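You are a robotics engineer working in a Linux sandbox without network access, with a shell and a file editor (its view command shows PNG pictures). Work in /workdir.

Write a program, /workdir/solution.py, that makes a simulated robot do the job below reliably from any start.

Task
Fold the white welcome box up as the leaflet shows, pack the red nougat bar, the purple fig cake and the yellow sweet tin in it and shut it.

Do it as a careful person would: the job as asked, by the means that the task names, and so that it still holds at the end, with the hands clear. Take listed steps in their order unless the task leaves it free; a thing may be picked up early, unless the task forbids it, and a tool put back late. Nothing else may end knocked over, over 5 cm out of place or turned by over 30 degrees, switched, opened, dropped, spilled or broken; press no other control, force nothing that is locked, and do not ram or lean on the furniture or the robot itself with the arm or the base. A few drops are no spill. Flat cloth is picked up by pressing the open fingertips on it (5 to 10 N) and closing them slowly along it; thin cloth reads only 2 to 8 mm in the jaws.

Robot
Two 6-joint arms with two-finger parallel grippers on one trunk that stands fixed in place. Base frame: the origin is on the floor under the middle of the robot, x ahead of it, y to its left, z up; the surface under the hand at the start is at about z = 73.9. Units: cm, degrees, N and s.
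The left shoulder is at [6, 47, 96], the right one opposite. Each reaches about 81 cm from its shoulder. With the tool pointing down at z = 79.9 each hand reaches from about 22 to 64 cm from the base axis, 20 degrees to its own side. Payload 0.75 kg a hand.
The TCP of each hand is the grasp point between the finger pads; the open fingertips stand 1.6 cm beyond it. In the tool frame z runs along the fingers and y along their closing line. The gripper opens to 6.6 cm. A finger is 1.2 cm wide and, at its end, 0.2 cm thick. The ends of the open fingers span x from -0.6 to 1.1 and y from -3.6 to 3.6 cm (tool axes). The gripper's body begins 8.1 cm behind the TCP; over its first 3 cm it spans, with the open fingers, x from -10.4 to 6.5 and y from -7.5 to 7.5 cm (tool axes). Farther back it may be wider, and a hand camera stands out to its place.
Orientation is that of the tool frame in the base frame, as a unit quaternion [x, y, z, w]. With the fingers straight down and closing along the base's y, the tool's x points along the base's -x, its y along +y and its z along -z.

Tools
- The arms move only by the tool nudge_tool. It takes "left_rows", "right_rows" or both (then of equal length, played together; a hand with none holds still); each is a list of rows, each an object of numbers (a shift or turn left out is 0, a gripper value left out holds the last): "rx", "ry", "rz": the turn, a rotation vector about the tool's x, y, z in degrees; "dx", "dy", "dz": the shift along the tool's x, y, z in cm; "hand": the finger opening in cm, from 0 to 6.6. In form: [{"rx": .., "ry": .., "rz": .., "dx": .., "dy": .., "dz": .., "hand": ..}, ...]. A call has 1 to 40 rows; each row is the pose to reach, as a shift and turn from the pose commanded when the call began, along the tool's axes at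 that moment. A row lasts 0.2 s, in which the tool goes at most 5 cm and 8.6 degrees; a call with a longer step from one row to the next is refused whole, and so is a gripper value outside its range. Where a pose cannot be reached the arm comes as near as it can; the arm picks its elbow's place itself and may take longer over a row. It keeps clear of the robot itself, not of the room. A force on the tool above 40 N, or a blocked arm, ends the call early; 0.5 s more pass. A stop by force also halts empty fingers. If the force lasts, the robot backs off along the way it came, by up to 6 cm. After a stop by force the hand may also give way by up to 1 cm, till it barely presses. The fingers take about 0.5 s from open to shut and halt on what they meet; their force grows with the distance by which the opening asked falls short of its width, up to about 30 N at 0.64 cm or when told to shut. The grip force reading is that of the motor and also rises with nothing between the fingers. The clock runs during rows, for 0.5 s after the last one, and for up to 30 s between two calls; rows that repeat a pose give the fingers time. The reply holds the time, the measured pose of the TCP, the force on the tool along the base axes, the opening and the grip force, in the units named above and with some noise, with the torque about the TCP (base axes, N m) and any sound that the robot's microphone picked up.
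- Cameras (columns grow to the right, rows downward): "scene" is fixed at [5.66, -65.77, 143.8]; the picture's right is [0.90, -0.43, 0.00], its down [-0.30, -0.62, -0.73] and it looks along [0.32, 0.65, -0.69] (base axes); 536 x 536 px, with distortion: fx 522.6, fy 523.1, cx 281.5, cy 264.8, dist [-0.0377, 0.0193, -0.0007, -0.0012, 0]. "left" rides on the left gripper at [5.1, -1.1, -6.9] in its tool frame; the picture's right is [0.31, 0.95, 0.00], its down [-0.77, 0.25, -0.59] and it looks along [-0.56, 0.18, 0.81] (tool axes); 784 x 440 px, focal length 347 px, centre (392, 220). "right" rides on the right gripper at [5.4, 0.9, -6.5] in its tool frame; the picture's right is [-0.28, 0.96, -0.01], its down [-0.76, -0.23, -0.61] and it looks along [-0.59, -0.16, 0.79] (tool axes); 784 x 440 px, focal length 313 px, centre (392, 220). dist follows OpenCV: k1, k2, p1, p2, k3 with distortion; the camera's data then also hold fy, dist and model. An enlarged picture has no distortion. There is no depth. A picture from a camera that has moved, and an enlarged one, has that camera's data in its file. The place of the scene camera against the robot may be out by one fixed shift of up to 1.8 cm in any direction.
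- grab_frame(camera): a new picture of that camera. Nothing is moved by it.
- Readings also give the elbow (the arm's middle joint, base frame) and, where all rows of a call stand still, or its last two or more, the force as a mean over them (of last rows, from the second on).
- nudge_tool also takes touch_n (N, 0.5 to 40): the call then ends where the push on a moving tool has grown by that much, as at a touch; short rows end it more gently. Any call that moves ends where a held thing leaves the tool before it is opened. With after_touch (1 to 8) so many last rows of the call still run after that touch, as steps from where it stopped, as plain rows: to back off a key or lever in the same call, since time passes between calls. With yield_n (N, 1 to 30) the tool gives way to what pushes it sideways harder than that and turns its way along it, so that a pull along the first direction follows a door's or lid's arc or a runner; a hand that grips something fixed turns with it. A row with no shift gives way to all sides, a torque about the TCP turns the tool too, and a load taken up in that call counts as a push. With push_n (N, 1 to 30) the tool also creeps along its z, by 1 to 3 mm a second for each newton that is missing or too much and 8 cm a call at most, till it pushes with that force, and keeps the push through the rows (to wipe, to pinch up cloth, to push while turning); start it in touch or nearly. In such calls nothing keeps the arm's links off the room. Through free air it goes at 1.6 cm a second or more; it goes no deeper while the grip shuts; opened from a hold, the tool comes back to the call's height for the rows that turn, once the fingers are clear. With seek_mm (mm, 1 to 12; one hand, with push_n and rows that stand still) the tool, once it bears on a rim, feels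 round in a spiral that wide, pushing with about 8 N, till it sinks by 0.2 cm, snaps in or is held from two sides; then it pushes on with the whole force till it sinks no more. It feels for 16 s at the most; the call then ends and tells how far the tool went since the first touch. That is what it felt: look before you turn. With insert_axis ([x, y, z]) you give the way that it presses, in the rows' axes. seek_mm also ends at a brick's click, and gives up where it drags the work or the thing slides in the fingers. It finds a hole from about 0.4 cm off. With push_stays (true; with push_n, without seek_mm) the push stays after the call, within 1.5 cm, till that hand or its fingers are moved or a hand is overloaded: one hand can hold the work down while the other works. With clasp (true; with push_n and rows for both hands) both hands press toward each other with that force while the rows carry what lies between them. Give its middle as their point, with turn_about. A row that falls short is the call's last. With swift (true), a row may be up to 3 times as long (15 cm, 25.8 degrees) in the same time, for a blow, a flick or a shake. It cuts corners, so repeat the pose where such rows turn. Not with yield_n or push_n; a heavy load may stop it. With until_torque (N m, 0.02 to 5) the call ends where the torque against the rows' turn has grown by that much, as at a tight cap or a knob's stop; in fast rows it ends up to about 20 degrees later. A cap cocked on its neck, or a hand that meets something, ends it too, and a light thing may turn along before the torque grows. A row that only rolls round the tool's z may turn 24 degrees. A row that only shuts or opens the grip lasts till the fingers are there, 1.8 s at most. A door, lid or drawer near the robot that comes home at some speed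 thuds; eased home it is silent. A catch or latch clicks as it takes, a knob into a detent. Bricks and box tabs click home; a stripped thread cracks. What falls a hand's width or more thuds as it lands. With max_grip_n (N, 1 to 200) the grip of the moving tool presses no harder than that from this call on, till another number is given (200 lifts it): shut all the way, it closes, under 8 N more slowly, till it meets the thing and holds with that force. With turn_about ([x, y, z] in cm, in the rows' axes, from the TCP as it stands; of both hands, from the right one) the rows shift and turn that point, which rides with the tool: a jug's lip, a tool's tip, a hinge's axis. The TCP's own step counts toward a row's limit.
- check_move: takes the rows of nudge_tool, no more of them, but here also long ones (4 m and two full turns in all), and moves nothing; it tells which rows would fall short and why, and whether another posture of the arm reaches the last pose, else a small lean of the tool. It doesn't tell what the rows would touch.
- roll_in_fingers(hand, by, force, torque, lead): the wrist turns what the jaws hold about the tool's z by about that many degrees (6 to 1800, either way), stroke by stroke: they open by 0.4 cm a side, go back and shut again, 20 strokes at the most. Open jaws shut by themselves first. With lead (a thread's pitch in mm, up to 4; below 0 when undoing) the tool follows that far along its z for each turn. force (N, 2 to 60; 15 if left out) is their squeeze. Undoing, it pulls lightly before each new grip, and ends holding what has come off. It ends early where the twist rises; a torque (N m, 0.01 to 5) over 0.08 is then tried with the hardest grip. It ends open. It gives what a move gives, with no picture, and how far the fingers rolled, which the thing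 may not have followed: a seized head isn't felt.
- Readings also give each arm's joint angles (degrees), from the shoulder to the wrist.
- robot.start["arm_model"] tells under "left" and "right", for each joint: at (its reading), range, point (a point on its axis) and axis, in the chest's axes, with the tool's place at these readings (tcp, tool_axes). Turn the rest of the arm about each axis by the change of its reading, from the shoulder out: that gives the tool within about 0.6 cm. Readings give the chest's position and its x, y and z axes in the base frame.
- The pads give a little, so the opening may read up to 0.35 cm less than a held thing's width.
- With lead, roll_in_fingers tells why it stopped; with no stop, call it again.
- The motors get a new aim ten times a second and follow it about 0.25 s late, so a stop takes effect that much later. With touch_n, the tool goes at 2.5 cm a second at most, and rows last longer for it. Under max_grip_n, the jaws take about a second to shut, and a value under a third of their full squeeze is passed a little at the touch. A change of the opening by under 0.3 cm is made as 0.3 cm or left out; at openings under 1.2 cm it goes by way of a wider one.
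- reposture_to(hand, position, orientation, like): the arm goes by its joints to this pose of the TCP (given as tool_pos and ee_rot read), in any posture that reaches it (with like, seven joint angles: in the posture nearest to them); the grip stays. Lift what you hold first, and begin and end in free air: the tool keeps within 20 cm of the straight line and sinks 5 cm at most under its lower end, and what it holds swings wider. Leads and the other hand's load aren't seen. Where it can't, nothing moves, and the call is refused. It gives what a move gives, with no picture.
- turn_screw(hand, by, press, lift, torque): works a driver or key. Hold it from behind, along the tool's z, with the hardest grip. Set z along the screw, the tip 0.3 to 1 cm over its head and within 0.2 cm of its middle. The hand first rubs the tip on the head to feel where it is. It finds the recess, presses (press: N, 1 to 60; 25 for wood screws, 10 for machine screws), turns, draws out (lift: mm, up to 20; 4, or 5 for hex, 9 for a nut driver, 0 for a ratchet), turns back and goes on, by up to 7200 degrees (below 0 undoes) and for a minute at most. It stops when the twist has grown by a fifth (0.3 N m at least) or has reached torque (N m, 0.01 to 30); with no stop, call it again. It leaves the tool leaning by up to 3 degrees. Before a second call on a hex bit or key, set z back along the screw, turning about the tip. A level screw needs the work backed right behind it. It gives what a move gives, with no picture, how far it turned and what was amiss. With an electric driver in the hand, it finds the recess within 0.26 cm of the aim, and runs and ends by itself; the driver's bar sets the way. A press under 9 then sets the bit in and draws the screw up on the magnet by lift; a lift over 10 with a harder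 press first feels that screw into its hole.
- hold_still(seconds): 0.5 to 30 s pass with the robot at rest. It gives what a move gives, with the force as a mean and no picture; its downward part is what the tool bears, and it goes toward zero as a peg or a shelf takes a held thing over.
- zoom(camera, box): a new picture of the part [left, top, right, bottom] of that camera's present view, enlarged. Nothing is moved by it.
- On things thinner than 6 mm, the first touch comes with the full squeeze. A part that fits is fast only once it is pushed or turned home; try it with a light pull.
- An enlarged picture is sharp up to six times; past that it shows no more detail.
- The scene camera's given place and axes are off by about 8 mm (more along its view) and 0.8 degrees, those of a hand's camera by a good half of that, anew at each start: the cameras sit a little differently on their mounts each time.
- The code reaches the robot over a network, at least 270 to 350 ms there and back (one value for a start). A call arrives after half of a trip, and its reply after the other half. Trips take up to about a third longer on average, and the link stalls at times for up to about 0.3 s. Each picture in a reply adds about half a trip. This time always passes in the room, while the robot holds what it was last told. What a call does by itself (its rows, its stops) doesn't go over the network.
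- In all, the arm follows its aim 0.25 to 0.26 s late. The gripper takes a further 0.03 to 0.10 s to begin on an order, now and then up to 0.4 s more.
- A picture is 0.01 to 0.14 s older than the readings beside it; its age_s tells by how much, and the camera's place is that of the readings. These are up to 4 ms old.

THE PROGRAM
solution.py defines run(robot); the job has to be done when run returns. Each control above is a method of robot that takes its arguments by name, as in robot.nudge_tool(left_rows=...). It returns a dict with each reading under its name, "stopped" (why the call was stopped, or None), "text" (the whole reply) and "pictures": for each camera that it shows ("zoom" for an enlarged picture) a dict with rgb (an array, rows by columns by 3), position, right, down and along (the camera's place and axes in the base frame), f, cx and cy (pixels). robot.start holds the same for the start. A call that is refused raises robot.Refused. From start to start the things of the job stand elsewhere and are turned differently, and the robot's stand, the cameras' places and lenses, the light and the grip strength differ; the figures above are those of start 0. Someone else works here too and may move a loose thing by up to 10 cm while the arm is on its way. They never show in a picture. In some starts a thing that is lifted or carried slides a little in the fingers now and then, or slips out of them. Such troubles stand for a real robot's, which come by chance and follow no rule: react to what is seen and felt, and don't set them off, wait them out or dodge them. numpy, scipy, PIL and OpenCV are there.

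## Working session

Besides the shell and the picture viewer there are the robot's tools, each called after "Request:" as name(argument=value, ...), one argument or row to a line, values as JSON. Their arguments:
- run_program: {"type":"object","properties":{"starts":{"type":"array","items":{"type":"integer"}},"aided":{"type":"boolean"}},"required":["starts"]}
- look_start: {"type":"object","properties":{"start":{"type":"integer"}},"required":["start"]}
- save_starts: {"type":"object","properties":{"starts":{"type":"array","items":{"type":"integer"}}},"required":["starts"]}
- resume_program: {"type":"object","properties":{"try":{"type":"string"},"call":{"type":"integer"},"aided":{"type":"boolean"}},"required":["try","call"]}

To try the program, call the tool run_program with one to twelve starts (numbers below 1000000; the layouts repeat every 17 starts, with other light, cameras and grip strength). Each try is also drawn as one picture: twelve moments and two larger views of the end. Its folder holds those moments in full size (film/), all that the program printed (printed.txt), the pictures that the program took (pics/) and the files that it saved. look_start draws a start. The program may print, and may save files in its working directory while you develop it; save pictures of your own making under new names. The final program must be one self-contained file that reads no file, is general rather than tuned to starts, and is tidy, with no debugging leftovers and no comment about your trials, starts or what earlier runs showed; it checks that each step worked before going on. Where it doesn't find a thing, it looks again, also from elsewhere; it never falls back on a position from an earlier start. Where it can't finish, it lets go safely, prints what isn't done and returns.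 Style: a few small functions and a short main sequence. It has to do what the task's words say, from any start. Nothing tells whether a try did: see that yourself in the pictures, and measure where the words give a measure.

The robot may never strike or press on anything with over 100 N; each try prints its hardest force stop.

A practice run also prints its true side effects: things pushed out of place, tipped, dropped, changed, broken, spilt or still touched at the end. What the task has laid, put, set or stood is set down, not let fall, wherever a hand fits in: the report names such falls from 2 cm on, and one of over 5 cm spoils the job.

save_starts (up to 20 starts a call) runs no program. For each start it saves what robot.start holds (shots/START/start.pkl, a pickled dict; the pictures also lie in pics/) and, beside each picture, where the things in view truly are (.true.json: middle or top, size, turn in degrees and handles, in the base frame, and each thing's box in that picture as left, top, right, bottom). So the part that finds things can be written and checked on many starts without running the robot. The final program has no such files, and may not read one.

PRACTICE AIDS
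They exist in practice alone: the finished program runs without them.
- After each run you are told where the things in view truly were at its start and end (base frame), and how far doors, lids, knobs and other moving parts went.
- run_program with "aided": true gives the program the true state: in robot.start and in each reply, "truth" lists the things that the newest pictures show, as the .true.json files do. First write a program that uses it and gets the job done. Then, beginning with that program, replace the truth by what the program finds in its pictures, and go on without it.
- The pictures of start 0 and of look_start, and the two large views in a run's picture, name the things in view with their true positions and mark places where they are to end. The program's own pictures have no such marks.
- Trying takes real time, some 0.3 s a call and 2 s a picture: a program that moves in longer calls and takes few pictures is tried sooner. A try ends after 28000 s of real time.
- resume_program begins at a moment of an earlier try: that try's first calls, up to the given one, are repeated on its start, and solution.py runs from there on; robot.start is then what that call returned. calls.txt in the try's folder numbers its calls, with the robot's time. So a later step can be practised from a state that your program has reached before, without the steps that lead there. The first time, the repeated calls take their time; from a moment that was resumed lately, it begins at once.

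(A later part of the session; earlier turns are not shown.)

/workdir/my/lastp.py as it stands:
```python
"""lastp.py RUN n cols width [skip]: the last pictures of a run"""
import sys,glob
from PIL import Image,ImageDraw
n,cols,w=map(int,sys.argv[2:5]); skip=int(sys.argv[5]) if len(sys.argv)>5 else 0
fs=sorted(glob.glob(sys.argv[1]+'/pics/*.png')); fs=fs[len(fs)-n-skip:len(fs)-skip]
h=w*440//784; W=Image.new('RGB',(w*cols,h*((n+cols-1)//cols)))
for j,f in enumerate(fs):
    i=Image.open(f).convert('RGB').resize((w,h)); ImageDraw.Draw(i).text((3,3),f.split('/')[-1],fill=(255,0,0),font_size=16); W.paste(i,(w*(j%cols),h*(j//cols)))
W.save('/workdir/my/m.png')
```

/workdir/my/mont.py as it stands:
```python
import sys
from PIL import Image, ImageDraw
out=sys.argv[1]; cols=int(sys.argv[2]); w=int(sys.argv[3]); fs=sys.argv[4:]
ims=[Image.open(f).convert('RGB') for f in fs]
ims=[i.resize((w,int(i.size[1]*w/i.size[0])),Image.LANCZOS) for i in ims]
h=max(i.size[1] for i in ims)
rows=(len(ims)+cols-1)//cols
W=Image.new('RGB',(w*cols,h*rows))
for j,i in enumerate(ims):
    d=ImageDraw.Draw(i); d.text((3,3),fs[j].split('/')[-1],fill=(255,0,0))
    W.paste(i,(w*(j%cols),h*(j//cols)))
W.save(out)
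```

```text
start 665: the program ran to its end; ended at 1887 s after 727 calls; force stops 1, the hardest at 40 N; side effects: none; picture: runs/103_start665/film.png
truly, at the start (base frame, cm): white welcome box middle [43.4, -11.7, 74.8], turned 155.0 degrees; red nougat bar middle [33.3, 12.5, 75.6], turned -111.0 degrees; white welcome box inside top [43.3, -11.8, 75.0], turned 155.0 degrees; purple fig cake middle [47.6, 21.5, 75.7], turned 66.0 degrees; yellow sweet tin middle [40.0, 11.4, 75.7], turned 51.0 degrees; white welcome box right side middle [33.7, -7.2, 74.8], turned to -0.0 degrees (shut 90.0, open 0.0); white welcome box right back ear middle [29.0, -17.3, 74.8], turned to 0.0 degrees (shut 90.0, open 0.0); white welcome box right front ear middle [38.4, 3.1, 74.8], turned to -0.0 degrees (shut 90.0, open 0.0); white welcome box back wall middle [38.7, -21.8, 74.8], turned to -0.0 degrees (shut 90.0, open 0.0); white welcome box right lid wing middle [25.3, -27.8, 74.8], turned to 0.0 degrees (shut 90.0, open 0.0); white welcome box front wall middle [48.1, -1.5, 74.8], turned to -0.0 degrees (shut 90.0, open 0.0); white welcome box inner wall middle [50.5, 3.7, 74.8], turned to -0.0 degrees (shut 90.0, open 0.0); white welcome box wall top middle [49.3, 1.2, 74.8], turned to -0.0 degrees (shut 90.0, open 0.0); white welcome box lid middle [34.2, -31.6, 74.8], turned to 0.0 degrees (shut 90.0, open 0.0); white welcome box left side middle [53.1, -16.1, 74.8], turned to -0.0 degrees (shut 90.0, open 0.0); white welcome box left back ear middle [48.4, -26.3, 74.8], turned to 0.0 degrees (shut 90.0, open 0.0)
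truly, at the end (base frame, cm): white welcome box wall top middle [36.8, 10.4, 80.0], turned to 86.0 degrees (shut 90.0, open 0.0); white welcome box front wall middle [36.8, 10.7, 77.4], turned to 89.5 degrees (shut 90.0, open 0.0); white welcome box inner wall middle [36.8, 10.0, 77.5], turned to 93.2 degrees (shut 90.0, open 0.0); white welcome box lid flap middle [36.8, 9.5, 77.2], turned to 85.1 degrees (shut 90.0, open 0.0); white welcome box lid middle [37.0, 1.3, 79.6], turned to 94.6 degrees (shut 90.0, open 0.0); white welcome box right side middle [28.9, 1.8, 77.4], turned to 89.8 degrees (shut 90.0, open 0.0); white welcome box right lid wing middle [29.5, 1.3, 77.6], turned to 95.2 degrees (shut 90.0, open 0.0); white welcome box left lid wing middle [44.6, 1.8, 77.6], turned to 95.0 degrees (shut 90.0, open 0.0); white welcome box left side middle [45.2, 2.3, 77.4], turned to 89.7 degrees (shut 90.0, open 0.0); white welcome box back wall middle [37.3, -6.8, 77.4], turned to 87.7 degrees (shut 90.0, open 0.0); tennis ball middle [65.9, 9.4, 78.4], turned 84.0 degrees; blue trinket dish middle [65.9, 9.4, 75.7], turned -96.0 degrees; box leaflet middle [79.1, -19.2, 87.9], turned -82.0 degrees
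truly, parts that move: white welcome box right side turns from 90 (shut) to 0 (open) degrees: -0 at the start, -0.1 to 137.9 on the way, 89.8 at the end; white welcome box right back ear turns from 90 (shut) to 0 (open) degrees: 0 at the start, -8.6 to 151.2 on the way, 89.5 at the end; white welcome box right front ear turns from 90 (shut) to 0 (open) degrees: -0 at the start, -7.8 to 161.7 on the way, 89.6 at the end; white welcome box back wall turns from 90 (shut) to 0 (open) degrees: -0 at the start, -8.9 to 90.5 on the way, 87.7 at the end; white welcome box right lid wing turns from 90 (shut) to 0 (open) degrees: 0 at the start, 0 to 172 on the way, 95.2 at the end; white welcome box front wall turns from 90 (shut) to 0 (open) degrees: -0 at the start, -0.1 to 90.6 on the way, 89.5 at the end; white welcome box inner wall turns from 90 (shut) to 0 (open) degrees: -0 at the start, -0 to 99.8 on the way, 93.2 at the end; white welcome box wall top turns from 90 (shut) to 0 (open) degrees: -0 at the start, -0.1 to 97.5 on the way, 86 at the end
The box is folded, packed and shut.

start 666: the program ran to its end; ended at 1943 s after 711 calls; force stops 0; side effects: none; picture: runs/103_start666/film.png
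truly, at the start (base frame, cm): white welcome box middle [31.2, -18.4, 74.6], turned 170.0 degrees; red nougat bar middle [22.5, 12.9, 75.4], turned 67.0 degrees; white welcome box inside top [31.2, -18.6, 74.7], turned 170.0 degrees; purple fig cake middle [37.6, 10.1, 75.4], turned 109.0 degrees; yellow sweet tin middle [40.5, 21.8, 75.4], turned 32.0 degrees; box leaflet middle [59.2, -30.4, 87.7], turned -93.0 degrees; white welcome box left side middle [41.7, -20.3, 74.6], turned to -0.0 degrees (shut 90.0, open 0.0); white welcome box left back ear middle [39.7, -31.3, 74.6], turned to 0.0 degrees (shut 90.0, open 0.0); white welcome box left front ear middle [43.7, -9.3, 74.6], turned to -0.0 degrees (shut 90.0, open 0.0); white welcome box back wall middle [29.2, -29.4, 74.6], turned to -0.0 degrees (shut 90.0, open 0.0); white welcome box front wall middle [33.2, -7.4, 74.6], turned to -0.0 degrees (shut 90.0, open 0.0); white welcome box left lid wing middle [36.7, -42.0, 74.6], turned to 0.0 degrees (shut 90.0, open 0.0); white welcome box wall top middle [33.7, -4.5, 74.6], turned to -0.0 degrees (shut 90.0, open 0.0); white welcome box lid middle [27.2, -40.0, 74.6], turned to 0.0 degrees (shut 90.0, open 0.0); white welcome box inner wall middle [34.2, -1.7, 74.6], turned to -0.0 degrees (shut 90.0, open 0.0); white welcome box right side middle [20.6, -16.5, 74.6], turned to -0.0 degrees (shut 90.0, open 0.0)
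truly, at the end (base frame, cm): white welcome box wall top middle [36.0, 10.0, 79.7], turned to 88.1 degrees (shut 90.0, open 0.0); white welcome box front wall middle [36.0, 10.4, 77.1], turned to 89.4 degrees (shut 90.0, open 0.0); white welcome box inner wall middle [36.0, 9.6, 77.2], turned to 91.1 degrees (shut 90.0, open 0.0); white welcome box lid middle [36.6, 1.0, 79.3], turned to 94.6 degrees (shut 90.0, open 0.0); white welcome box right side middle [28.4, 1.2, 77.1], turned to 90.4 degrees (shut 90.0, open 0.0); white welcome box right lid wing middle [29.1, 0.8, 77.3], turned to 95.5 degrees (shut 90.0, open 0.0); box leaflet middle [59.3, -30.4, 87.7], turned -93.0 degrees; tennis ball middle [51.2, 12.8, 78.1], turned 107.0 degrees; white welcome box left side middle [44.7, 2.2, 77.1], turned to 89.7 degrees (shut 90.0, open 0.0); blue trinket dish middle [51.5, 12.8, 75.4], turned -72.0 degrees; white welcome box back wall middle [37.1, -7.1, 77.1], turned to 87.7 degrees (shut 90.0, open 0.0)
truly, parts that move: white welcome box left side turns from 90 (shut) to 0 (open) degrees: -0 at the start, -0.1 to 140.7 on the way, 89.7 at the end; white welcome box left back ear turns from 90 (shut) to 0 (open) degrees: 0 at the start, -7.9 to 158 on the way, 89.5 at the end; white welcome box left front ear turns from 90 (shut) to 0 (open) degrees: -0 at the start, -7.8 to 162.6 on the way, 89.6 at the end; white welcome box back wall turns from 90 (shut) to 0 (open) degrees: -0 at the start, -9.1 to 90.5 on the way, 87.7 at the end; white welcome box front wall turns from 90 (shut) to 0 (open) degrees: -0 at the start, -0.1 to 90.6 on the way, 89.4 at the end; white welcome box left lid wing turns from 90 (shut) to 0 (open) degrees: 0 at the start, 0 to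 172 on the way, 94.1 at the end; white welcome box wall top turns from 90 (shut) to 0 (open) degrees: -0 at the start, -0 to 97.4 on the way, 88.1 at the end; white welcome box lid turns from 90 (shut) to 0 (open) degrees: 0 at the start, -6.2 to 94.6 on the way, 94.6 at the end
The box is folded, packed and shut.

start 7014: the program ran to its end; ended at 1866 s after 693 calls; force stops 0; side effects: none; picture: runs/103_start7014/film.png
truly, at the start (base frame, cm): white welcome box middle [30.9, -18.3, 74.3], turned 141.0 degrees; red nougat bar middle [50.1, 22.8, 75.1], turned 39.0 degrees; white welcome box inside top [30.8, -18.4, 74.5], turned 141.0 degrees; purple fig cake middle [43.3, 8.0, 75.2], turned 11.0 degrees; yellow sweet tin middle [48.7, -1.2, 75.2], turned 70.0 degrees; white welcome box right front ear middle [29.7, -2.8, 74.3], turned to -0.0 degrees (shut 90.0, open 0.0); white welcome box inner wall middle [41.6, -5.1, 74.3], turned to -0.0 degrees (shut 90.0, open 0.0); white welcome box front wall middle [38.0, -9.6, 74.3], turned to -0.0 degrees (shut 90.0, open 0.0); white welcome box right side middle [22.6, -11.5, 74.3], turned to -0.0 degrees (shut 90.0, open 0.0); white welcome box wall top middle [39.8, -7.3, 74.3], turned to -0.0 degrees (shut 90.0, open 0.0); white welcome box left side middle [39.2, -25.0, 74.3], turned to -0.0 degrees (shut 90.0, open 0.0); white welcome box back wall middle [23.8, -27.0, 74.3], turned to -0.0 degrees (shut 90.0, open 0.0); white welcome box left front ear middle [46.3, -16.3, 74.3], turned to -0.0 degrees (shut 90.0, open 0.0); white welcome box left back ear middle [32.1, -33.7, 74.3], turned to 0.0 degrees (shut 90.0, open 0.0); tennis ball middle [70.4, 8.6, 77.9], turned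 7.0 degrees; white welcome box lid middle [17.1, -35.3, 74.3], turned to 0.0 degrees (shut 90.0, open 0.0)
truly, at the end (base frame, cm): white welcome box wall top middle [35.6, 10.0, 79.4], turned to 86.9 degrees (shut 90.0, open 0.0); white welcome box front wall middle [35.6, 10.3, 76.9], turned to 89.4 degrees (shut 90.0, open 0.0); white welcome box inner wall middle [35.6, 9.6, 76.9], turned to 92.3 degrees (shut 90.0, open 0.0); white welcome box lid middle [36.1, 1.0, 79.1], turned to 94.6 degrees (shut 90.0, open 0.0); white welcome box right side middle [27.9, 1.2, 76.9], turned to 89.9 degrees (shut 90.0, open 0.0); white welcome box right lid wing middle [28.6, 0.8, 77.1], turned to 95.5 degrees (shut 90.0, open 0.0); box leaflet middle [57.6, -43.9, 87.4], turned -130.0 degrees; white welcome box left lid wing middle [43.6, 1.6, 77.1], turned to 94.8 degrees (shut 90.0, open 0.0); white welcome box left side middle [44.2, 2.1, 76.9], turned to 89.6 degrees (shut 90.0, open 0.0); white welcome box right back ear middle [31.2, -7.0, 76.9], turned to 89.5 degrees (shut 90.0, open 0.0); white welcome box back wall middle [36.5, -7.1, 76.9], turned to 87.7 degrees (shut 90.0, open 0.0); tennis ball middle [70.4, 8.6, 77.9], turned 7.0 degrees; blue trinket dish middle [70.4, 8.6, 75.2], turned -173.0 degrees
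truly, parts that move: white welcome box right front ear turns from 90 (shut) to 0 (open) degrees: -0 at the start, -13.4 to 162.2 on the way, 89.6 at the end; white welcome box inner wall turns from 90 (shut) to 0 (open) degrees: -0 at the start, -0 to 106.4 on the way, 92.3 at the end; white welcome box front wall turns from 90 (shut) to 0 (open) degrees: -0 at the start, -0 to 90.6 on the way, 89.4 at the end; white welcome box right side turns from 90 (shut) to 0 (open) degrees: -0 at the start, -0.1 to 141.1 on the way, 89.9 at the end; white welcome box wall top turns from 90 (shut) to 0 (open) degrees: -0 at the start, -0 to 96.9 on the way, 86.9 at the end; white welcome box left side turns from 90 (shut) to 0 (open) degrees: -0 at the start, -0.1 to 138.4 on the way, 89.6 at the end; white welcome box back wall turns from 90 (shut) to 0 (open) degrees: -0 at the start, -8.9 to 90.5 on the way, 87.7 at the end; white welcome box left front ear turns from 90 (shut) to 0 (open) degrees: -0 at the start, -7.4 to 157.1 on the way, 89.6 at the end
The box is folded, packed and shut.

start 23456: the program ran to its end; ended at 1899 s after 715 calls; force stops 0; side effects: none; picture: runs/103_start23456/film.png
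truly, at the start (base frame, cm): white welcome box middle [35.5, -1.2, 73.4], turned 162.0 degrees; white welcome box inside top [35.5, -1.4, 73.6], turned 162.0 degrees; purple fig cake middle [40.6, 32.0, 74.3], turned 62.0 degrees; yellow sweet tin middle [41.3, 21.5, 74.3], turned -151.0 degrees; white welcome box back wall middle [32.1, -11.9, 73.4], turned to -0.0 degrees (shut 90.0, open 0.0); white welcome box left side middle [45.7, -4.5, 73.4], turned to -0.0 degrees (shut 90.0, open 0.0); white welcome box right side middle [25.3, 2.0, 73.4], turned to -0.0 degrees (shut 90.0, open 0.0); white welcome box left back ear middle [42.3, -15.2, 73.4], turned to 0.0 degrees (shut 90.0, open 0.0); white welcome box right back ear middle [21.9, -8.6, 73.4], turned to 0.0 degrees (shut 90.0, open 0.0); white welcome box front wall middle [39.0, 9.4, 73.4], turned to -0.0 degrees (shut 90.0, open 0.0); white welcome box wall top middle [39.9, 12.2, 73.4], turned to -0.0 degrees (shut 90.0, open 0.0); white welcome box left front ear middle [49.2, 6.2, 73.4], turned to -0.0 degrees (shut 90.0, open 0.0); white welcome box lid middle [28.8, -22.1, 73.4], turned to 0.0 degrees (shut 90.0, open 0.0); white welcome box inner wall middle [40.7, 14.9, 73.4], turned to -0.0 degrees (shut 90.0, open 0.0); white welcome box left lid wing middle [37.9, -25.4, 73.4], turned to 0.0 degrees (shut 90.0, open 0.0); white welcome box right lid wing middle [19.5, -19.5, 73.4], turned to 0.0 degrees (shut 90.0, open 0.0)
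truly, at the end (base frame, cm): white welcome box wall top middle [36.2, 10.8, 78.6], turned to 87.6 degrees (shut 90.0, open 0.0); white welcome box front wall middle [36.2, 11.2, 76.0], turned to 89.4 degrees (shut 90.0, open 0.0); white welcome box inner wall middle [36.2, 10.5, 76.1], turned to 91.6 degrees (shut 90.0, open 0.0); white welcome box lid middle [36.5, 1.8, 78.2], turned to 94.6 degrees (shut 90.0, open 0.0); white welcome box right side middle [28.3, 2.2, 76.0], turned to 90.4 degrees (shut 90.0, open 0.0); white welcome box right lid wing middle [29.0, 1.8, 76.2], turned to 95.0 degrees (shut 90.0, open 0.0); box leaflet middle [59.4, -24.4, 86.6], turned -91.0 degrees; white welcome box left lid wing middle [44.0, 2.3, 76.2], turned to 94.8 degrees (shut 90.0, open 0.0); white welcome box left side middle [44.6, 2.7, 76.0], turned to 89.6 degrees (shut 90.0, open 0.0); white welcome box back wall middle [36.7, -6.3, 76.0], turned to 87.7 degrees (shut 90.0, open 0.0); tennis ball middle [60.7, 6.3, 77.0], turned 91.0 degrees; blue trinket dish middle [60.7, 6.3, 74.3], turned -89.0 degrees
truly, parts that move: white welcome box back wall turns from 90 (shut) to 0 (open) degrees: -0 at the start, -8.3 to 90.5 on the way, 87.7 at the end; white welcome box left side turns from 90 (shut) to 0 (open) degrees: -0 at the start, -0.1 to 135.7 on the way, 89.6 at the end; white welcome box right side turns from 90 (shut) to 0 (open) degrees: -0 at the start, -0.2 to 136.8 on the way, 90.4 at the end; white welcome box left back ear turns from 90 (shut) to 0 (open) degrees: 0 at the start, -1.5 to 161.5 on the way, 89.5 at the end; white welcome box right back ear turns from 90 (shut) to 0 (open) degrees: 0 at the start, -10.9 to 168.8 on the way, 89.5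 at the end; white welcome box front wall turns from 90 (shut) to 0 (open) degrees: -0 at the start, -0 to 90.6 on the way, 89.4 at the end; white welcome box wall top turns from 90 (shut) to 0 (open) degrees: -0 at the start, -0 to 97.6 on the way, 87.6 at the end; white welcome box left front ear turns from 90 (shut) to 0 (open) degrees: -0 at the start, -2.1 to 161.4 on the way, 89.6 at the end
The box is folded, packed and shut.

start 51234: the program ran to its end; ended at 946 s after 370 calls; force stops 0; side effects: none; picture: runs/103_start51234/film.png
truly, at the start (base frame, cm): white welcome box middle [35.5, -1.2, 73.9], turned 162.0 degrees; red nougat bar middle [27.0, 32.7, 74.7], turned -117.0 degrees; white welcome box inside top [35.5, -1.4, 74.1], turned 162.0 degrees; purple fig cake middle [40.6, 32.0, 74.8], turned 62.0 degrees; yellow sweet tin middle [41.3, 21.5, 74.8], turned -151.0 degrees; white welcome box back wall middle [32.1, -11.9, 73.9], turned to -0.0 degrees (shut 90.0, open 0.0); white welcome box left side middle [45.7, -4.5, 73.9], turned to -0.0 degrees (shut 90.0, open 0.0); white welcome box front wall middle [39.0, 9.4, 73.9], turned to -0.0 degrees (shut 90.0, open 0.0); white welcome box left back ear middle [42.3, -15.2, 73.9], turned to 0.0 degrees (shut 90.0, open 0.0); white welcome box wall top middle [39.9, 12.2, 73.9], turned to -0.0 degrees (shut 90.0, open 0.0); white welcome box left front ear middle [49.2, 6.2, 73.9], turned to -0.0 degrees (shut 90.0, open 0.0); white welcome box inner wall middle [40.7, 14.9, 73.9], turned to -0.0 degrees (shut 90.0, open 0.0); white welcome box lid middle [28.8, -22.1, 73.9], turned to 0.0 degrees (shut 90.0, open 0.0); white welcome box left lid wing middle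 [37.9, -25.4, 73.9], turned to 0.0 degrees (shut 90.0, open 0.0); tennis ball middle [60.7, 6.3, 77.5], turned 91.0 degrees; box leaflet middle [58.8, -24.4, 87.0], turned -92.0 degrees
truly, at the end (base frame, cm): white welcome box middle [37.2, -9.9, 73.9], turned -178.0 degrees; red nougat bar middle [27.0, 32.7, 74.7], turned -117.0 degrees; white welcome box inside top [37.2, -10.0, 74.1], turned -178.0 degrees; purple fig cake middle [40.6, 32.0, 74.8], turned 62.0 degrees; yellow sweet tin middle [36.1, 39.5, 74.8], turned -135.0 degrees; white welcome box right back ear middle [29.6, -18.9, 77.7], turned to 82.1 degrees (shut 90.0, open 0.0); white welcome box lid middle [38.0, -31.8, 73.9], turned to 0.0 degrees (shut 90.0, open 0.0); white welcome box inner wall middle [36.6, 7.1, 74.0], turned to 0.3 degrees (shut 90.0, open 0.0); white welcome box right front ear middle [26.8, 1.0, 75.7], turned to -1.5 degrees (shut 90.0, open 0.0); white welcome box left back ear middle [46.2, -20.7, 76.4], turned to 3.6 degrees (shut 90.0, open 0.0); white welcome box wall top middle [36.7, 4.2, 73.9], turned to 1.2 degrees (shut 90.0, open 0.0); white welcome box back wall middle [37.6, -21.1, 73.9], turned to -0.0 degrees (shut 90.0, open 0.0); white welcome box right lid wing middle [28.3, -32.5, 73.9], turned to 0.1 degrees (shut 90.0, open 0.0); white welcome box front wall middle [36.8, 1.4, 73.9], turned to 0.1 degrees (shut 90.0, open 0.0); white welcome box left front ear middle [45.6, 1.7, 76.4], turned to -0.3 degrees (shut 90.0, open 0.0); white welcome box left lid wing middle [47.7, -31.8, 73.9], turned to 0.0 degrees (shut 90.0, open 0.0)
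truly, parts that move: white welcome box back wall turns from 90 (shut) to 0 (open) degrees: -0 at the start, -8.7 to 6 on the way, -0 at the end; white welcome box left side turns from 90 (shut) to 0 (open) degrees: -0 at the start, -0.1 to 137.5 on the way, 75.9 at the end; white welcome box front wall turns from 90 (shut) to 0 (open) degrees: -0 at the start, -1.7 to 1.9 on the way, 0.1 at the end; white welcome box left back ear turns from 90 (shut) to 0 (open) degrees: 0 at the start, -7.2 to 52.3 on the way, 3.6 at the end; white welcome box wall top turns from 90 (shut) to 0 (open) degrees: -0 at the start, -0 to 1.8 on the way, 1.2 at the end; white welcome box left front ear turns from 90 (shut) to 0 (open) degrees: -0 at the start, -7.1 to 0.1 on the way, -0.3 at the end; white welcome box inner wall turns from 90 (shut) to 0 (open) degrees: -0 at the start, -0 to 0.4 on the way, 0.3 at the end; white welcome box lid turns from 90 (shut) to 0 (open) degrees: 0 at the start, -0.1 to 0.1 on the way, 0 at the end
Stopped, as an ear does not stay in. Not done: fold the ears in, roll the front wall over, fold the wings and the flap in, raise the back wall and the lid, pack the sweets, shut the lid

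start 90017: the program ran to its end; ended at 1847 s after 706 calls; force stops 0; side effects: none; picture: runs/103_start90017/film.png
truly, at the start (base frame, cm): white welcome box middle [43.4, -11.7, 73.8], turned 155.0 degrees; red nougat bar middle [33.3, 12.5, 74.6], turned -111.0 degrees; white welcome box inside top [43.3, -11.8, 74.0], turned 155.0 degrees; purple fig cake middle [47.6, 21.5, 74.7], turned 66.0 degrees; yellow sweet tin middle [40.0, 11.4, 74.7], turned 51.0 degrees; white welcome box right front ear middle [38.4, 3.1, 73.8], turned to -0.0 degrees (shut 90.0, open 0.0); white welcome box right back ear middle [29.0, -17.3, 73.8], turned to 0.0 degrees (shut 90.0, open 0.0); white welcome box right side middle [33.7, -7.2, 73.8], turned to -0.0 degrees (shut 90.0, open 0.0); white welcome box back wall middle [38.7, -21.8, 73.8], turned to -0.0 degrees (shut 90.0, open 0.0); white welcome box inner wall middle [50.5, 3.7, 73.8], turned to -0.0 degrees (shut 90.0, open 0.0); white welcome box wall top middle [49.3, 1.2, 73.8], turned to -0.0 degrees (shut 90.0, open 0.0); white welcome box front wall middle [48.1, -1.5, 73.8], turned to -0.0 degrees (shut 90.0, open 0.0); white welcome box right lid wing middle [25.3, -27.8, 73.8], turned to 0.0 degrees (shut 90.0, open 0.0); white welcome box lid middle [34.2, -31.6, 73.8], turned to 0.0 degrees (shut 90.0, open 0.0); white welcome box left back ear middle [48.4, -26.3, 73.8], turned to 0.0 degrees (shut 90.0, open 0.0); white welcome box left side middle [53.1, -16.1, 73.8], turned to -0.0 degrees (shut 90.0, open 0.0)
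truly, at the end (base frame, cm): white welcome box wall top middle [36.2, 11.0, 79.0], turned to 84.7 degrees (shut 90.0, open 0.0); white welcome box front wall middle [36.2, 11.4, 76.4], turned to 89.5 degrees (shut 90.0, open 0.0); white welcome box inner wall middle [36.2, 10.7, 76.5], turned to 94.5 degrees (shut 90.0, open 0.0); white welcome box lid middle [36.5, 2.0, 78.6], turned to 94.6 degrees (shut 90.0, open 0.0); white welcome box right side middle [28.3, 2.4, 76.4], turned to 90.2 degrees (shut 90.0, open 0.0); white welcome box right lid wing middle [29.0, 2.0, 76.6], turned to 94.7 degrees (shut 90.0, open 0.0); white welcome box left lid wing middle [44.0, 2.5, 76.6], turned to 96.7 degrees (shut 90.0, open 0.0); white welcome box left side middle [44.6, 3.0, 76.4], turned to 89.7 degrees (shut 90.0, open 0.0); white welcome box back wall middle [36.8, -6.1, 76.4], turned to 87.7 degrees (shut 90.0, open 0.0); tennis ball middle [65.9, 9.4, 77.4], turned 84.0 degrees; blue trinket dish middle [65.9, 9.4, 74.7], turned -96.0 degrees; box leaflet middle [79.1, -19.2, 87.0], turned -82.0 degrees
truly, parts that move: white welcome box right front ear turns from 90 (shut) to 0 (open) degrees: -0 at the start, -9.2 to 160.8 on the way, 89.6 at the end; white welcome box right back ear turns from 90 (shut) to 0 (open) degrees: 0 at the start, -10.1 to 157.7 on the way, 89.5 at the end; white welcome box right side turns from 90 (shut) to 0 (open) degrees: -0 at the start, -0.1 to 138.6 on the way, 90.2 at the end; white welcome box back wall turns from 90 (shut) to 0 (open) degrees: -0 at the start, -9.1 to 90.5 on the way, 87.7 at the end; white welcome box inner wall turns from 90 (shut) to 0 (open) degrees: -0 at the start, -0 to 99.5 on the way, 94.5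 at the end; white welcome box wall top turns from 90 (shut) to 0 (open) degrees: -0 at the start, -0.1 to 97 on the way, 84.7 at the end; white welcome box front wall turns from 90 (shut) to 0 (open) degrees: -0 at the start, -0.1 to 90.6 on the way, 89.5 at the end; white welcome box right lid wing turns from 90 (shut) to 0 (open) degrees: 0 at the start, 0 to 172 on the way, 94.7 at the end
The box is folded, packed and shut.

start 314159: the program ran to its end; ended at 1823 s after 670 calls; force stops 0; side effects: none; picture: runs/103_start314159/film.png
truly, at the start (base frame, cm): white welcome box middle [31.9, -10.8, 74.4], turned -179.0 degrees; red nougat bar middle [56.6, 4.9, 75.2], turned 102.0 degrees; white welcome box inside top [31.9, -11.0, 74.6], turned -179.0 degrees; purple fig cake middle [45.5, 15.8, 75.3], turned 77.0 degrees; yellow sweet tin middle [33.0, 29.1, 75.3], turned -43.0 degrees; white welcome box left side middle [42.6, -10.7, 74.4], turned to -0.0 degrees (shut 90.0, open 0.0); tennis ball middle [66.1, 17.3, 78.0], turned 153.0 degrees; white welcome box back wall middle [32.1, -22.1, 74.4], turned to -0.0 degrees (shut 90.0, open 0.0); white welcome box right side middle [21.2, -11.0, 74.4], turned to -0.0 degrees (shut 90.0, open 0.0); white welcome box front wall middle [31.8, 0.4, 74.4], turned to -0.0 degrees (shut 90.0, open 0.0); white welcome box left back ear middle [42.8, -21.9, 74.4], turned to 0.0 degrees (shut 90.0, open 0.0); blue trinket dish middle [66.1, 17.3, 75.3], turned -27.0 degrees; white welcome box wall top middle [31.7, 3.3, 74.4], turned to -0.0 degrees (shut 90.0, open 0.0); white welcome box right back ear middle [21.4, -22.2, 74.4], turned to 0.0 degrees (shut 90.0, open 0.0);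 white welcome box left front ear middle [42.5, 0.5, 74.4], turned to -0.0 degrees (shut 90.0, open 0.0); white welcome box inner wall middle [31.7, 6.1, 74.4], turned to -0.0 degrees (shut 90.0, open 0.0)
truly, at the end (base frame, cm): white welcome box middle [35.7, 2.1, 74.4], turned -179.0 degrees; white welcome box wall top middle [35.5, 10.5, 79.5], turned to 87.7 degrees (shut 90.0, open 0.0); white welcome box front wall middle [35.5, 10.8, 77.0], turned to 89.4 degrees (shut 90.0, open 0.0); white welcome box inner wall middle [35.5, 10.1, 77.0], turned to 91.5 degrees (shut 90.0, open 0.0); white welcome box lid middle [35.7, 1.4, 79.2], turned to 94.6 degrees (shut 90.0, open 0.0); white welcome box right side middle [27.5, 1.9, 77.0], turned to 89.7 degrees (shut 90.0, open 0.0); white welcome box right lid wing middle [28.2, 1.5, 77.2], turned to 96.0 degrees (shut 90.0, open 0.0); white welcome box left lid wing middle [43.2, 1.8, 77.2], turned to 96.3 degrees (shut 90.0, open 0.0); white welcome box left side middle [43.9, 2.3, 77.0], turned to 89.6 degrees (shut 90.0, open 0.0); white welcome box back wall middle [35.9, -6.6, 77.0], turned to 87.7 degrees (shut 90.0, open 0.0); box leaflet middle [67.9, -23.4, 87.5], turned -92.0 degrees; tennis ball middle [66.1, 17.3, 78.0], turned 153.0 degrees; blue trinket dish middle [66.1, 17.3, 75.3], turned -27.0 degrees
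truly, parts that move: white welcome box left side turns from 90 (shut) to 0 (open) degrees: -0 at the start, -0.2 to 139.6 on the way, 89.6 at the end; white welcome box back wall turns from 90 (shut) to 0 (open) degrees: -0 at the start, -8.8 to 90.5 on the way, 87.7 at the end; white welcome box right side turns from 90 (shut) to 0 (open) degrees: -0 at the start, -0.1 to 138.4 on the way, 89.7 at the end; white welcome box front wall turns from 90 (shut) to 0 (open) degrees: -0 at the start, -0.2 to 90.6 on the way, 89.4 at the end; white welcome box left back ear turns from 90 (shut) to 0 (open) degrees: 0 at the start, -10.8 to 160.2 on the way, 89.5 at the end; white welcome box wall top turns from 90 (shut) to 0 (open) degrees: -0 at the start, -0 to 96.9 on the way, 87.7 at the end; white welcome box right back ear turns from 90 (shut) to 0 (open) degrees: 0 at the start, -7.1 to 159.2 on the way, 89.5 at the end; white welcome box left front ear turns from 90 (shut) to 0 (open) degrees: -0 at the start, -9.8 to 160.5 on the way, 89.6 at the end
The box is folded, packed and shut.

start 555555: the program ran to its end; ended at 1728 s after 667 calls; force stops 0; side effects: none; picture: runs/103_start555555/film.png
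truly, at the start (base frame, cm): white welcome box middle [37.6, -17.7, 74.1], turned -161.0 degrees; red nougat bar middle [29.0, 7.2, 74.9], turned 150.0 degrees; white welcome box inside top [37.6, -17.9, 74.2], turned -161.0 degrees; purple fig cake middle [39.2, 16.2, 74.9], turned 117.0 degrees; yellow sweet tin middle [53.0, 2.8, 74.9], turned -72.0 degrees; white welcome box inner wall middle [32.0, -1.7, 74.1], turned to -0.0 degrees (shut 90.0, open 0.0); white welcome box right side middle [27.4, -21.2, 74.1], turned to -0.0 degrees (shut 90.0, open 0.0); white welcome box back wall middle [41.2, -28.3, 74.1], turned to -0.0 degrees (shut 90.0, open 0.0); white welcome box right back ear middle [31.1, -31.8, 74.1], turned to 0.0 degrees (shut 90.0, open 0.0); white welcome box wall top middle [33.0, -4.4, 74.1], turned to -0.0 degrees (shut 90.0, open 0.0); white welcome box front wall middle [33.9, -7.1, 74.1], turned to -0.0 degrees (shut 90.0, open 0.0); white welcome box left front ear middle [44.0, -3.6, 74.1], turned to -0.0 degrees (shut 90.0, open 0.0); white welcome box left side middle [47.7, -14.2, 74.1], turned to -0.0 degrees (shut 90.0, open 0.0); white welcome box right front ear middle [23.8, -10.6, 74.1], turned to -0.0 degrees (shut 90.0, open 0.0); white welcome box left back ear middle [51.3, -24.8, 74.1], turned to 0.0 degrees (shut 90.0, open 0.0); white welcome box lid middle [44.7, -38.5, 74.1], turned to 0.0 degrees (shut 90.0, open 0.0)
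truly, at the end (base frame, cm): white welcome box middle [36.1, -0.7, 74.1], turned -179.0 degrees; red nougat bar middle [35.9, -4.3, 75.2], turned -180.0 degrees; white welcome box inside top [36.1, -0.9, 74.2], turned -179.0 degrees; purple fig cake middle [33.0, 1.6, 75.2], turned 91.0 degrees; yellow sweet tin middle [39.1, 1.5, 75.2], turned -80.0 degrees; white welcome box lid flap middle [36.6, -27.4, 87.9], turned to 52.5 degrees (shut 90.0, open 0.0); white welcome box lid middle [36.5, -20.5, 81.3], turned to 0.9 degrees (shut 90.0, open 0.0); white welcome box right lid wing middle [28.9, -19.8, 83.2], turned to 95.1 degrees (shut 90.0, open 0.0); white welcome box left lid wing middle [44.0, -19.6, 83.2], turned to 95.4 degrees (shut 90.0, open 0.0); white welcome box wall top middle [36.0, 7.6, 79.2], turned to 85.2 degrees (shut 90.0, open 0.0); white welcome box left front ear middle [41.3, 7.7, 76.7], turned to 89.6 degrees (shut 90.0, open 0.0); white welcome box front wall middle [36.0, 8.0, 76.7], turned to 89.5 degrees (shut 90.0, open 0.0); white welcome box inner wall middle [36.0, 7.2, 76.7], turned to 94.0 degrees (shut 90.0, open 0.0); white welcome box right front ear middle [30.8, 7.5, 76.6], turned to 89.6 degrees (shut 90.0, open 0.0); white welcome box left side middle [44.3, -0.6, 76.7], turned to 89.2 degrees (shut 90.0, open 0.0); tennis ball middle [55.2, 20.8, 77.6], turned 43.0 degrees
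truly, parts that move: white welcome box inner wall turns from 90 (shut) to 0 (open) degrees: -0 at the start, -0.1 to 106.3 on the way, 94 at the end; white welcome box right side turns from 90 (shut) to 0 (open) degrees: -0 at the start, -0.1 to 137.5 on the way, 90.1 at the end; white welcome box back wall turns from 90 (shut) to 0 (open) degrees: -0 at the start, -10.1 to 90.5 on the way, 32.6 at the end; white welcome box right back ear turns from 90 (shut) to 0 (open) degrees: 0 at the start, -5.3 to 157.4 on the way, 85.6 at the end; white welcome box wall top turns from 90 (shut) to 0 (open) degrees: -0 at the start, -0.1 to 97.8 on the way, 85.2 at the end; white welcome box front wall turns from 90 (shut) to 0 (open) degrees: -0 at the start, -0.1 to 90.5 on the way, 89.5 at the end; white welcome box left front ear turns from 90 (shut) to 0 (open) degrees: -0 at the start, -8.7 to 158.1 on the way, 89.6 at the end; white welcome box left side turns from 90 (shut) to 0 (open) degrees: -0 at the start, -0.2 to 140.8 on the way, 89.2 at the end
Stopped, as the yellow sweet tin cannot be found. Not done: pack the sweets, shut the lid

start 867530: the program ran to its end; ended at 1888 s after 716 calls; force stops 1, the hardest at 40 N; side effects: none; picture: runs/103_start867530/film.png
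truly, at the start (base frame, cm): white welcome box middle [31.2, -18.4, 73.5], turned 170.0 degrees; white welcome box inside top [31.2, -18.6, 73.7], turned 170.0 degrees; purple fig cake middle [37.6, 10.1, 74.4], turned 109.0 degrees; yellow sweet tin middle [40.5, 21.8, 74.4], turned 32.0 degrees; white welcome box front wall middle [33.2, -7.4, 73.5], turned to -0.0 degrees (shut 90.0, open 0.0); white welcome box wall top middle [33.7, -4.5, 73.5], turned to -0.0 degrees (shut 90.0, open 0.0); white welcome box inner wall middle [34.2, -1.7, 73.5], turned to -0.0 degrees (shut 90.0, open 0.0); white welcome box left side middle [41.7, -20.3, 73.5], turned to -0.0 degrees (shut 90.0, open 0.0); tennis ball middle [50.6, 12.6, 77.1], turned 104.0 degrees; white welcome box left front ear middle [43.7, -9.3, 73.5], turned to -0.0 degrees (shut 90.0, open 0.0); white welcome box right side middle [20.6, -16.5, 73.5], turned to -0.0 degrees (shut 90.0, open 0.0); white welcome box right front ear middle [22.7, -5.4, 73.5], turned to -0.0 degrees (shut 90.0, open 0.0); white welcome box back wall middle [29.2, -29.4, 73.5], turned to -0.0 degrees (shut 90.0, open 0.0); blue trinket dish middle [50.6, 12.6, 74.4], turned -76.0 degrees; white welcome box left back ear middle [39.7, -31.3, 73.5], turned to 0.0 degrees (shut 90.0, open 0.0); box leaflet middle [59.2, -30.4, 86.6], turned -93.0 degrees
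truly, at the end (base frame, cm): white welcome box wall top middle [36.2, 10.0, 78.7], turned to 85.4 degrees (shut 90.0, open 0.0); white welcome box front wall middle [36.2, 10.4, 76.1], turned to 89.5 degrees (shut 90.0, open 0.0); white welcome box inner wall middle [36.3, 9.6, 76.2], turned to 93.8 degrees (shut 90.0, open 0.0); white welcome box lid middle [36.5, 1.0, 78.3], turned to 94.5 degrees (shut 90.0, open 0.0); white welcome box right side middle [28.4, 1.4, 76.1], turned to 89.6 degrees (shut 90.0, open 0.0); white welcome box right lid wing middle [29.0, 1.0, 76.3], turned to 95.5 degrees (shut 90.0, open 0.0); box leaflet middle [59.3, -30.4, 86.6], turned -93.0 degrees; tennis ball middle [51.5, 12.8, 77.1], turned 107.0 degrees; white welcome box left lid wing middle [44.0, 1.5, 76.3], turned to 96.1 degrees (shut 90.0, open 0.0); white welcome box left side middle [44.7, 1.9, 76.1], turned to 89.6 degrees (shut 90.0, open 0.0); blue trinket dish middle [51.6, 12.8, 74.4], turned -72.0 degrees; white welcome box back wall middle [36.8, -7.1, 76.1], turned to 87.8 degrees (shut 90.0, open 0.0)
truly, parts that move: white welcome box front wall turns from 90 (shut) to 0 (open) degrees: -0 at the start, -0 to 90.8 on the way, 89.5 at the end; white welcome box wall top turns from 90 (shut) to 0 (open) degrees: -0 at the start, -0.1 to 97.8 on the way, 85.4 at the end; white welcome box inner wall turns from 90 (shut) to 0 (open) degrees: -0 at the start, -0 to 106.3 on the way, 93.8 at the end; white welcome box left side turns from 90 (shut) to 0 (open) degrees: -0 at the start, -0 to 140.2 on the way, 89.6 at the end; white welcome box left front ear turns from 90 (shut) to 0 (open) degrees: -0 at the start, -11 to 163 on the way, 89.6 at the end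; white welcome box right side turns from 90 (shut) to 0 (open) degrees: -0 at the start, -0.1 to 138.8 on the way, 89.6 at the end; white welcome box right front ear turns from 90 (shut) to 0 (open) degrees: -0 at the start, -7.5 to 161.6 on the way, 89.6 at the end; white welcome box back wall turns from 90 (shut) to 0 (open) degrees: -0 at the start, -9.1 to 90.5 on the way, 87.8 at the end
The box is folded, packed and shut.
```

Request:
save_starts(
  starts=[51234,555555],
)

```text
shots/51234: start.pkl, pics/000_scene.true.json, pics/000_right.true.json, pics/000_left.true.json
shots/555555: start.pkl, pics/000_scene.true.json, pics/000_right.true.json, pics/000_left.true.json
```

```bash
cd /workdir; python3 my/lastp.py runs/103_start51234 16 4 480
```

```text
(no output)
```

View /workdir/my/m.png

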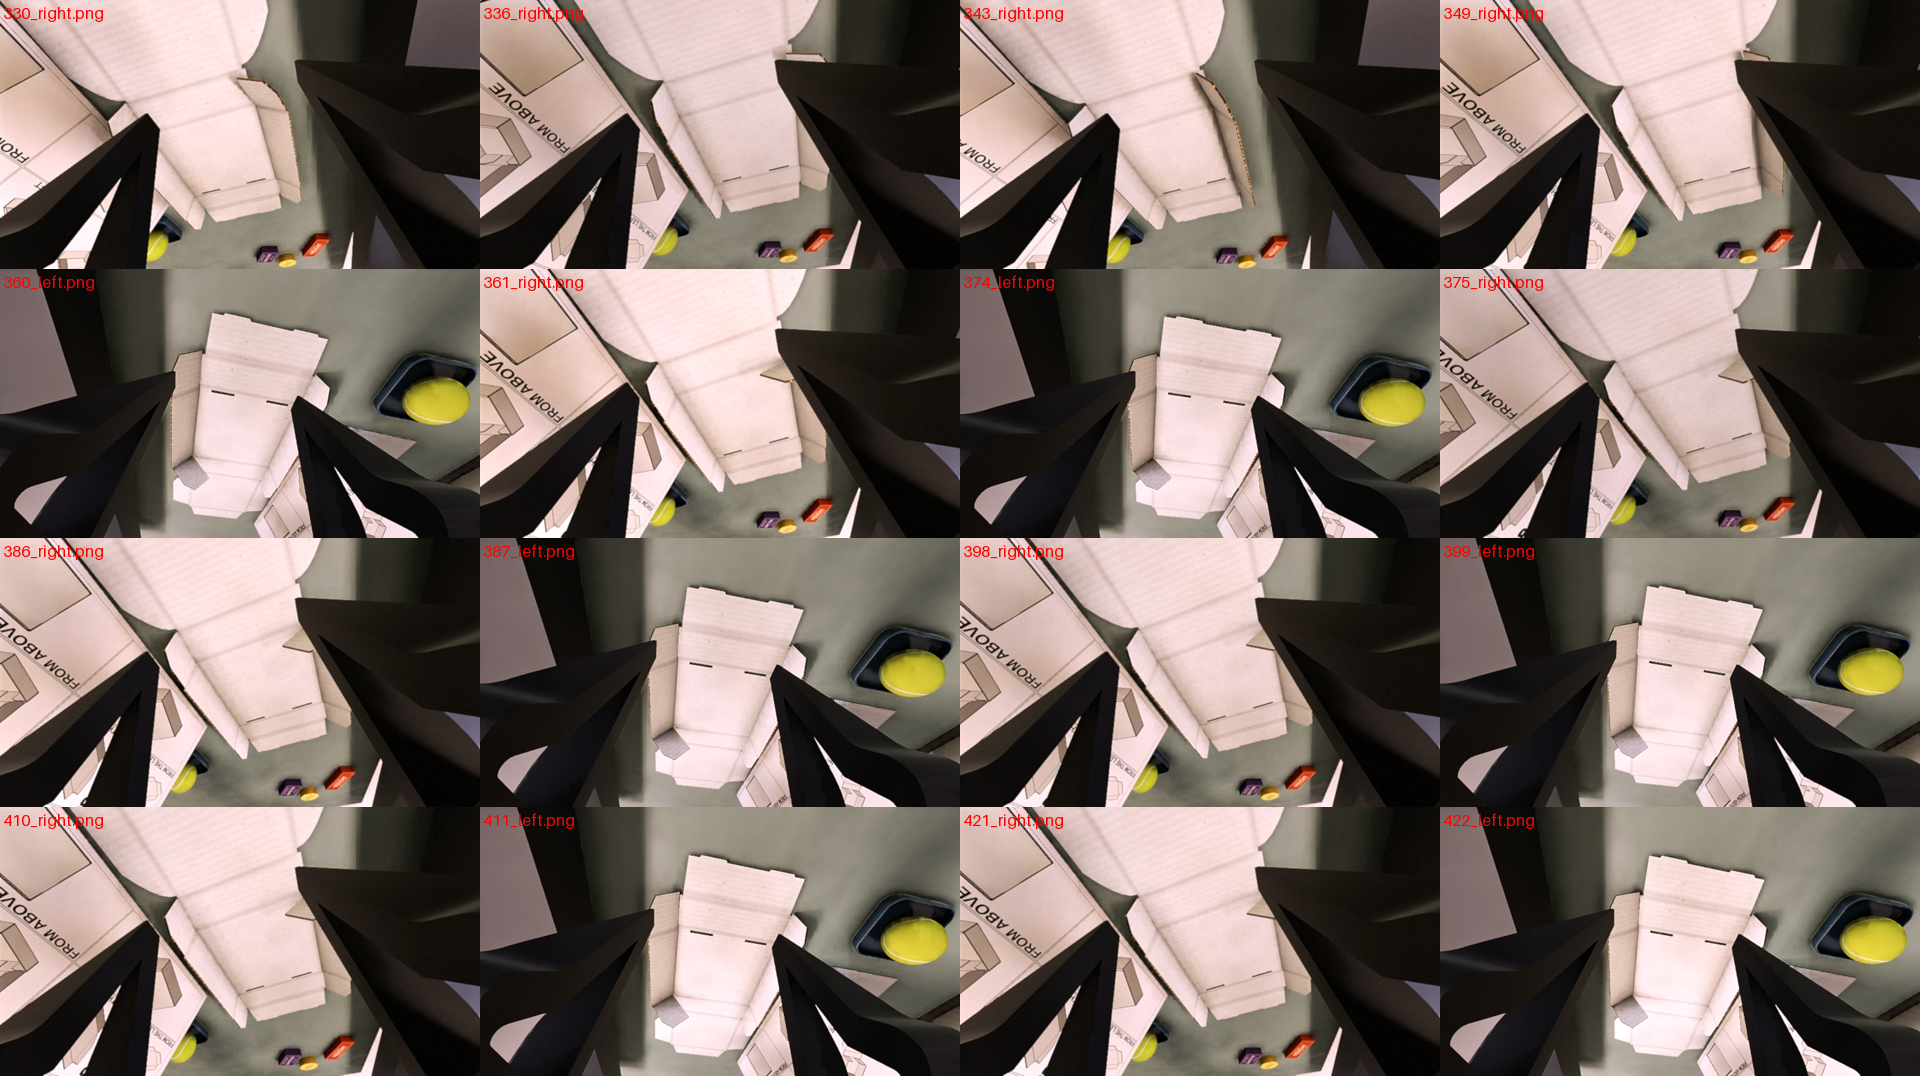

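```bash
cd /workdir && python3 my/rp2.py runs/103_start51234 51234 422 2>&1 | grep -v '^ \|Trace' | tail -36; sed -n 296,330p runs/103_start51234/calls.txt | sed 's/ s nudge_tool//; s/ s grab_frame/ G/; s/ s reposture_to/ R/' | tr '\n' ';'
```

```text
prise side+ [0. 0. 0.] w 4.706459072962632 0.1 
see /242_right.png 0.9 [ 32.87 -14.2   73.55] -2.0 {'side+': 32, 'back ear+': 22}
see /248_right.png 0.92 [ 34.29 -12.62  73.55] -1.8 {}
over side+ 135  1.027437850031988 [0.6, -0.2, -0.9]
see /255_right.png 0.87 [ 32.29 -12.87  73.55] -1.3 {'side+': 61, 'back ear+': 20}
see /262_right.png 0.94 [ 34.44 -12.86  73.55] -2.0 {}
over side+ 150  1.729259330285125 [0.6, -0.2, -0.9]
see /268_right.png 0.87 [ 32.98 -12.83  73.55] -0.9 {'side+': 70, 'back ear+': 10}
see /275_right.png 0.93 [ 34.31 -12.62  73.55] -1.2 {}
over side+ 150  2.05105525542869 [0.6, -0.2, -0.9]
see /281_right.png 0.93 [ 33.41 -12.74  73.55] -0.9 {'side+': 76, 'back ear+': 2}
see /295_right.png 0.9 [37.38 -9.85 73.55] -1.7 {}
prise back ear- [0. 0. 0.] w 0.2 0.1 
see /307_right.png 0.95 [37.59 -9.36 73.55] -2.6 {'side-': 2, 'back ear-': 23}
prise side- [0. 0. 0.] w 0.2 0.1 
see /317_right.png 0.96 [38.8  -9.77 73.55] -4.0 {'side-': 24, 'back ear-': 22}
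see /330_right.png 0.83 [37.87 -9.54 73.55] -1.7 {}
prise side- [0. 0. 0.] w 4.549243537271438 0.1 
see /336_right.png 0.92 [39.04 -9.91 73.55] -2.4 {'side-': 41, 'back ear-': 22}
see /343_right.png 0.89 [ 37.15 -11.2   73.55] -2.1 {}
over side- 135  1.3907151780920335 [0.6, -0.2, -0.9]
see /349_right.png 0.82 [ 38.55 -11.4   73.55] -1.5 {'side-': 84, 'back ear-': 21}
see s/360_left.png 0.77 [ 36.9  -10.55  73.55] -1.1 {}
tuck back ear-  1.090707846144419 0.1
see s/374_left.png 0.78 [37.28 -9.95 73.55] 1.1 {'side-': 52, 'back ear-': 77}
tuck back ear-  1.090707846144419 0.1
see /386_right.png 0.77 [37.35 -9.86 73.55] 3.3 {'side-': 53, 'back ear-': 86}
tuck front ear-  1.090707846144419 0.1
see /398_right.png 0.8 [37.43 -9.94 73.55] 2.9 {'side-': 49, 'front ear-': -2}
tuck front ear-  1.090707846144419 0.1
see /410_right.png 0.8 [ 37.42 -10.05  73.55] 2.6 {'side-': 48, 'front ear-': -2}
tuck front ear-  1.090707846144419 0.1
see /421_right.png 0.83 [ 37.38 -10.17  73.55] 2.3 {'side-': 47, 'front ear-': -2}
tuck front ear-  1.090707846144419 0.1
see  0.83 [ 37.36 -10.19  73.55] 2.0 {'side-': 47, 'front ear-': -2}
Failed: an ear does not stay in
296 749.4;297 750.8;298 753.8;299 754.1 G;300 759.1;301 761.4;302 764.8;303 767.0;304 771.8;305 773.8;306 777.6;307 780.4;308 783.9;309 784.1 G;310 784.6 G;311 789.3;312 791.3;313 794.5;314 796.8;315 802.2;316 803.3 R;317 804.9 R;318 807.4;319 811.2;320 814.0;321 817.3;322 817.6 G;323 818.0 G;324 822.8;325 824.9;326 828.1;327 830.5;328 831.5 R;329 836.3;330 838.4;
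```

```bash
cd /workdir/runs/103_start51234/pics && python3 /workdir/my/mont.py /workdir/my/m1.png 2 784 343_right.png 349_right.png 361_right.png 360_left.png
```

```text
(no output)
```

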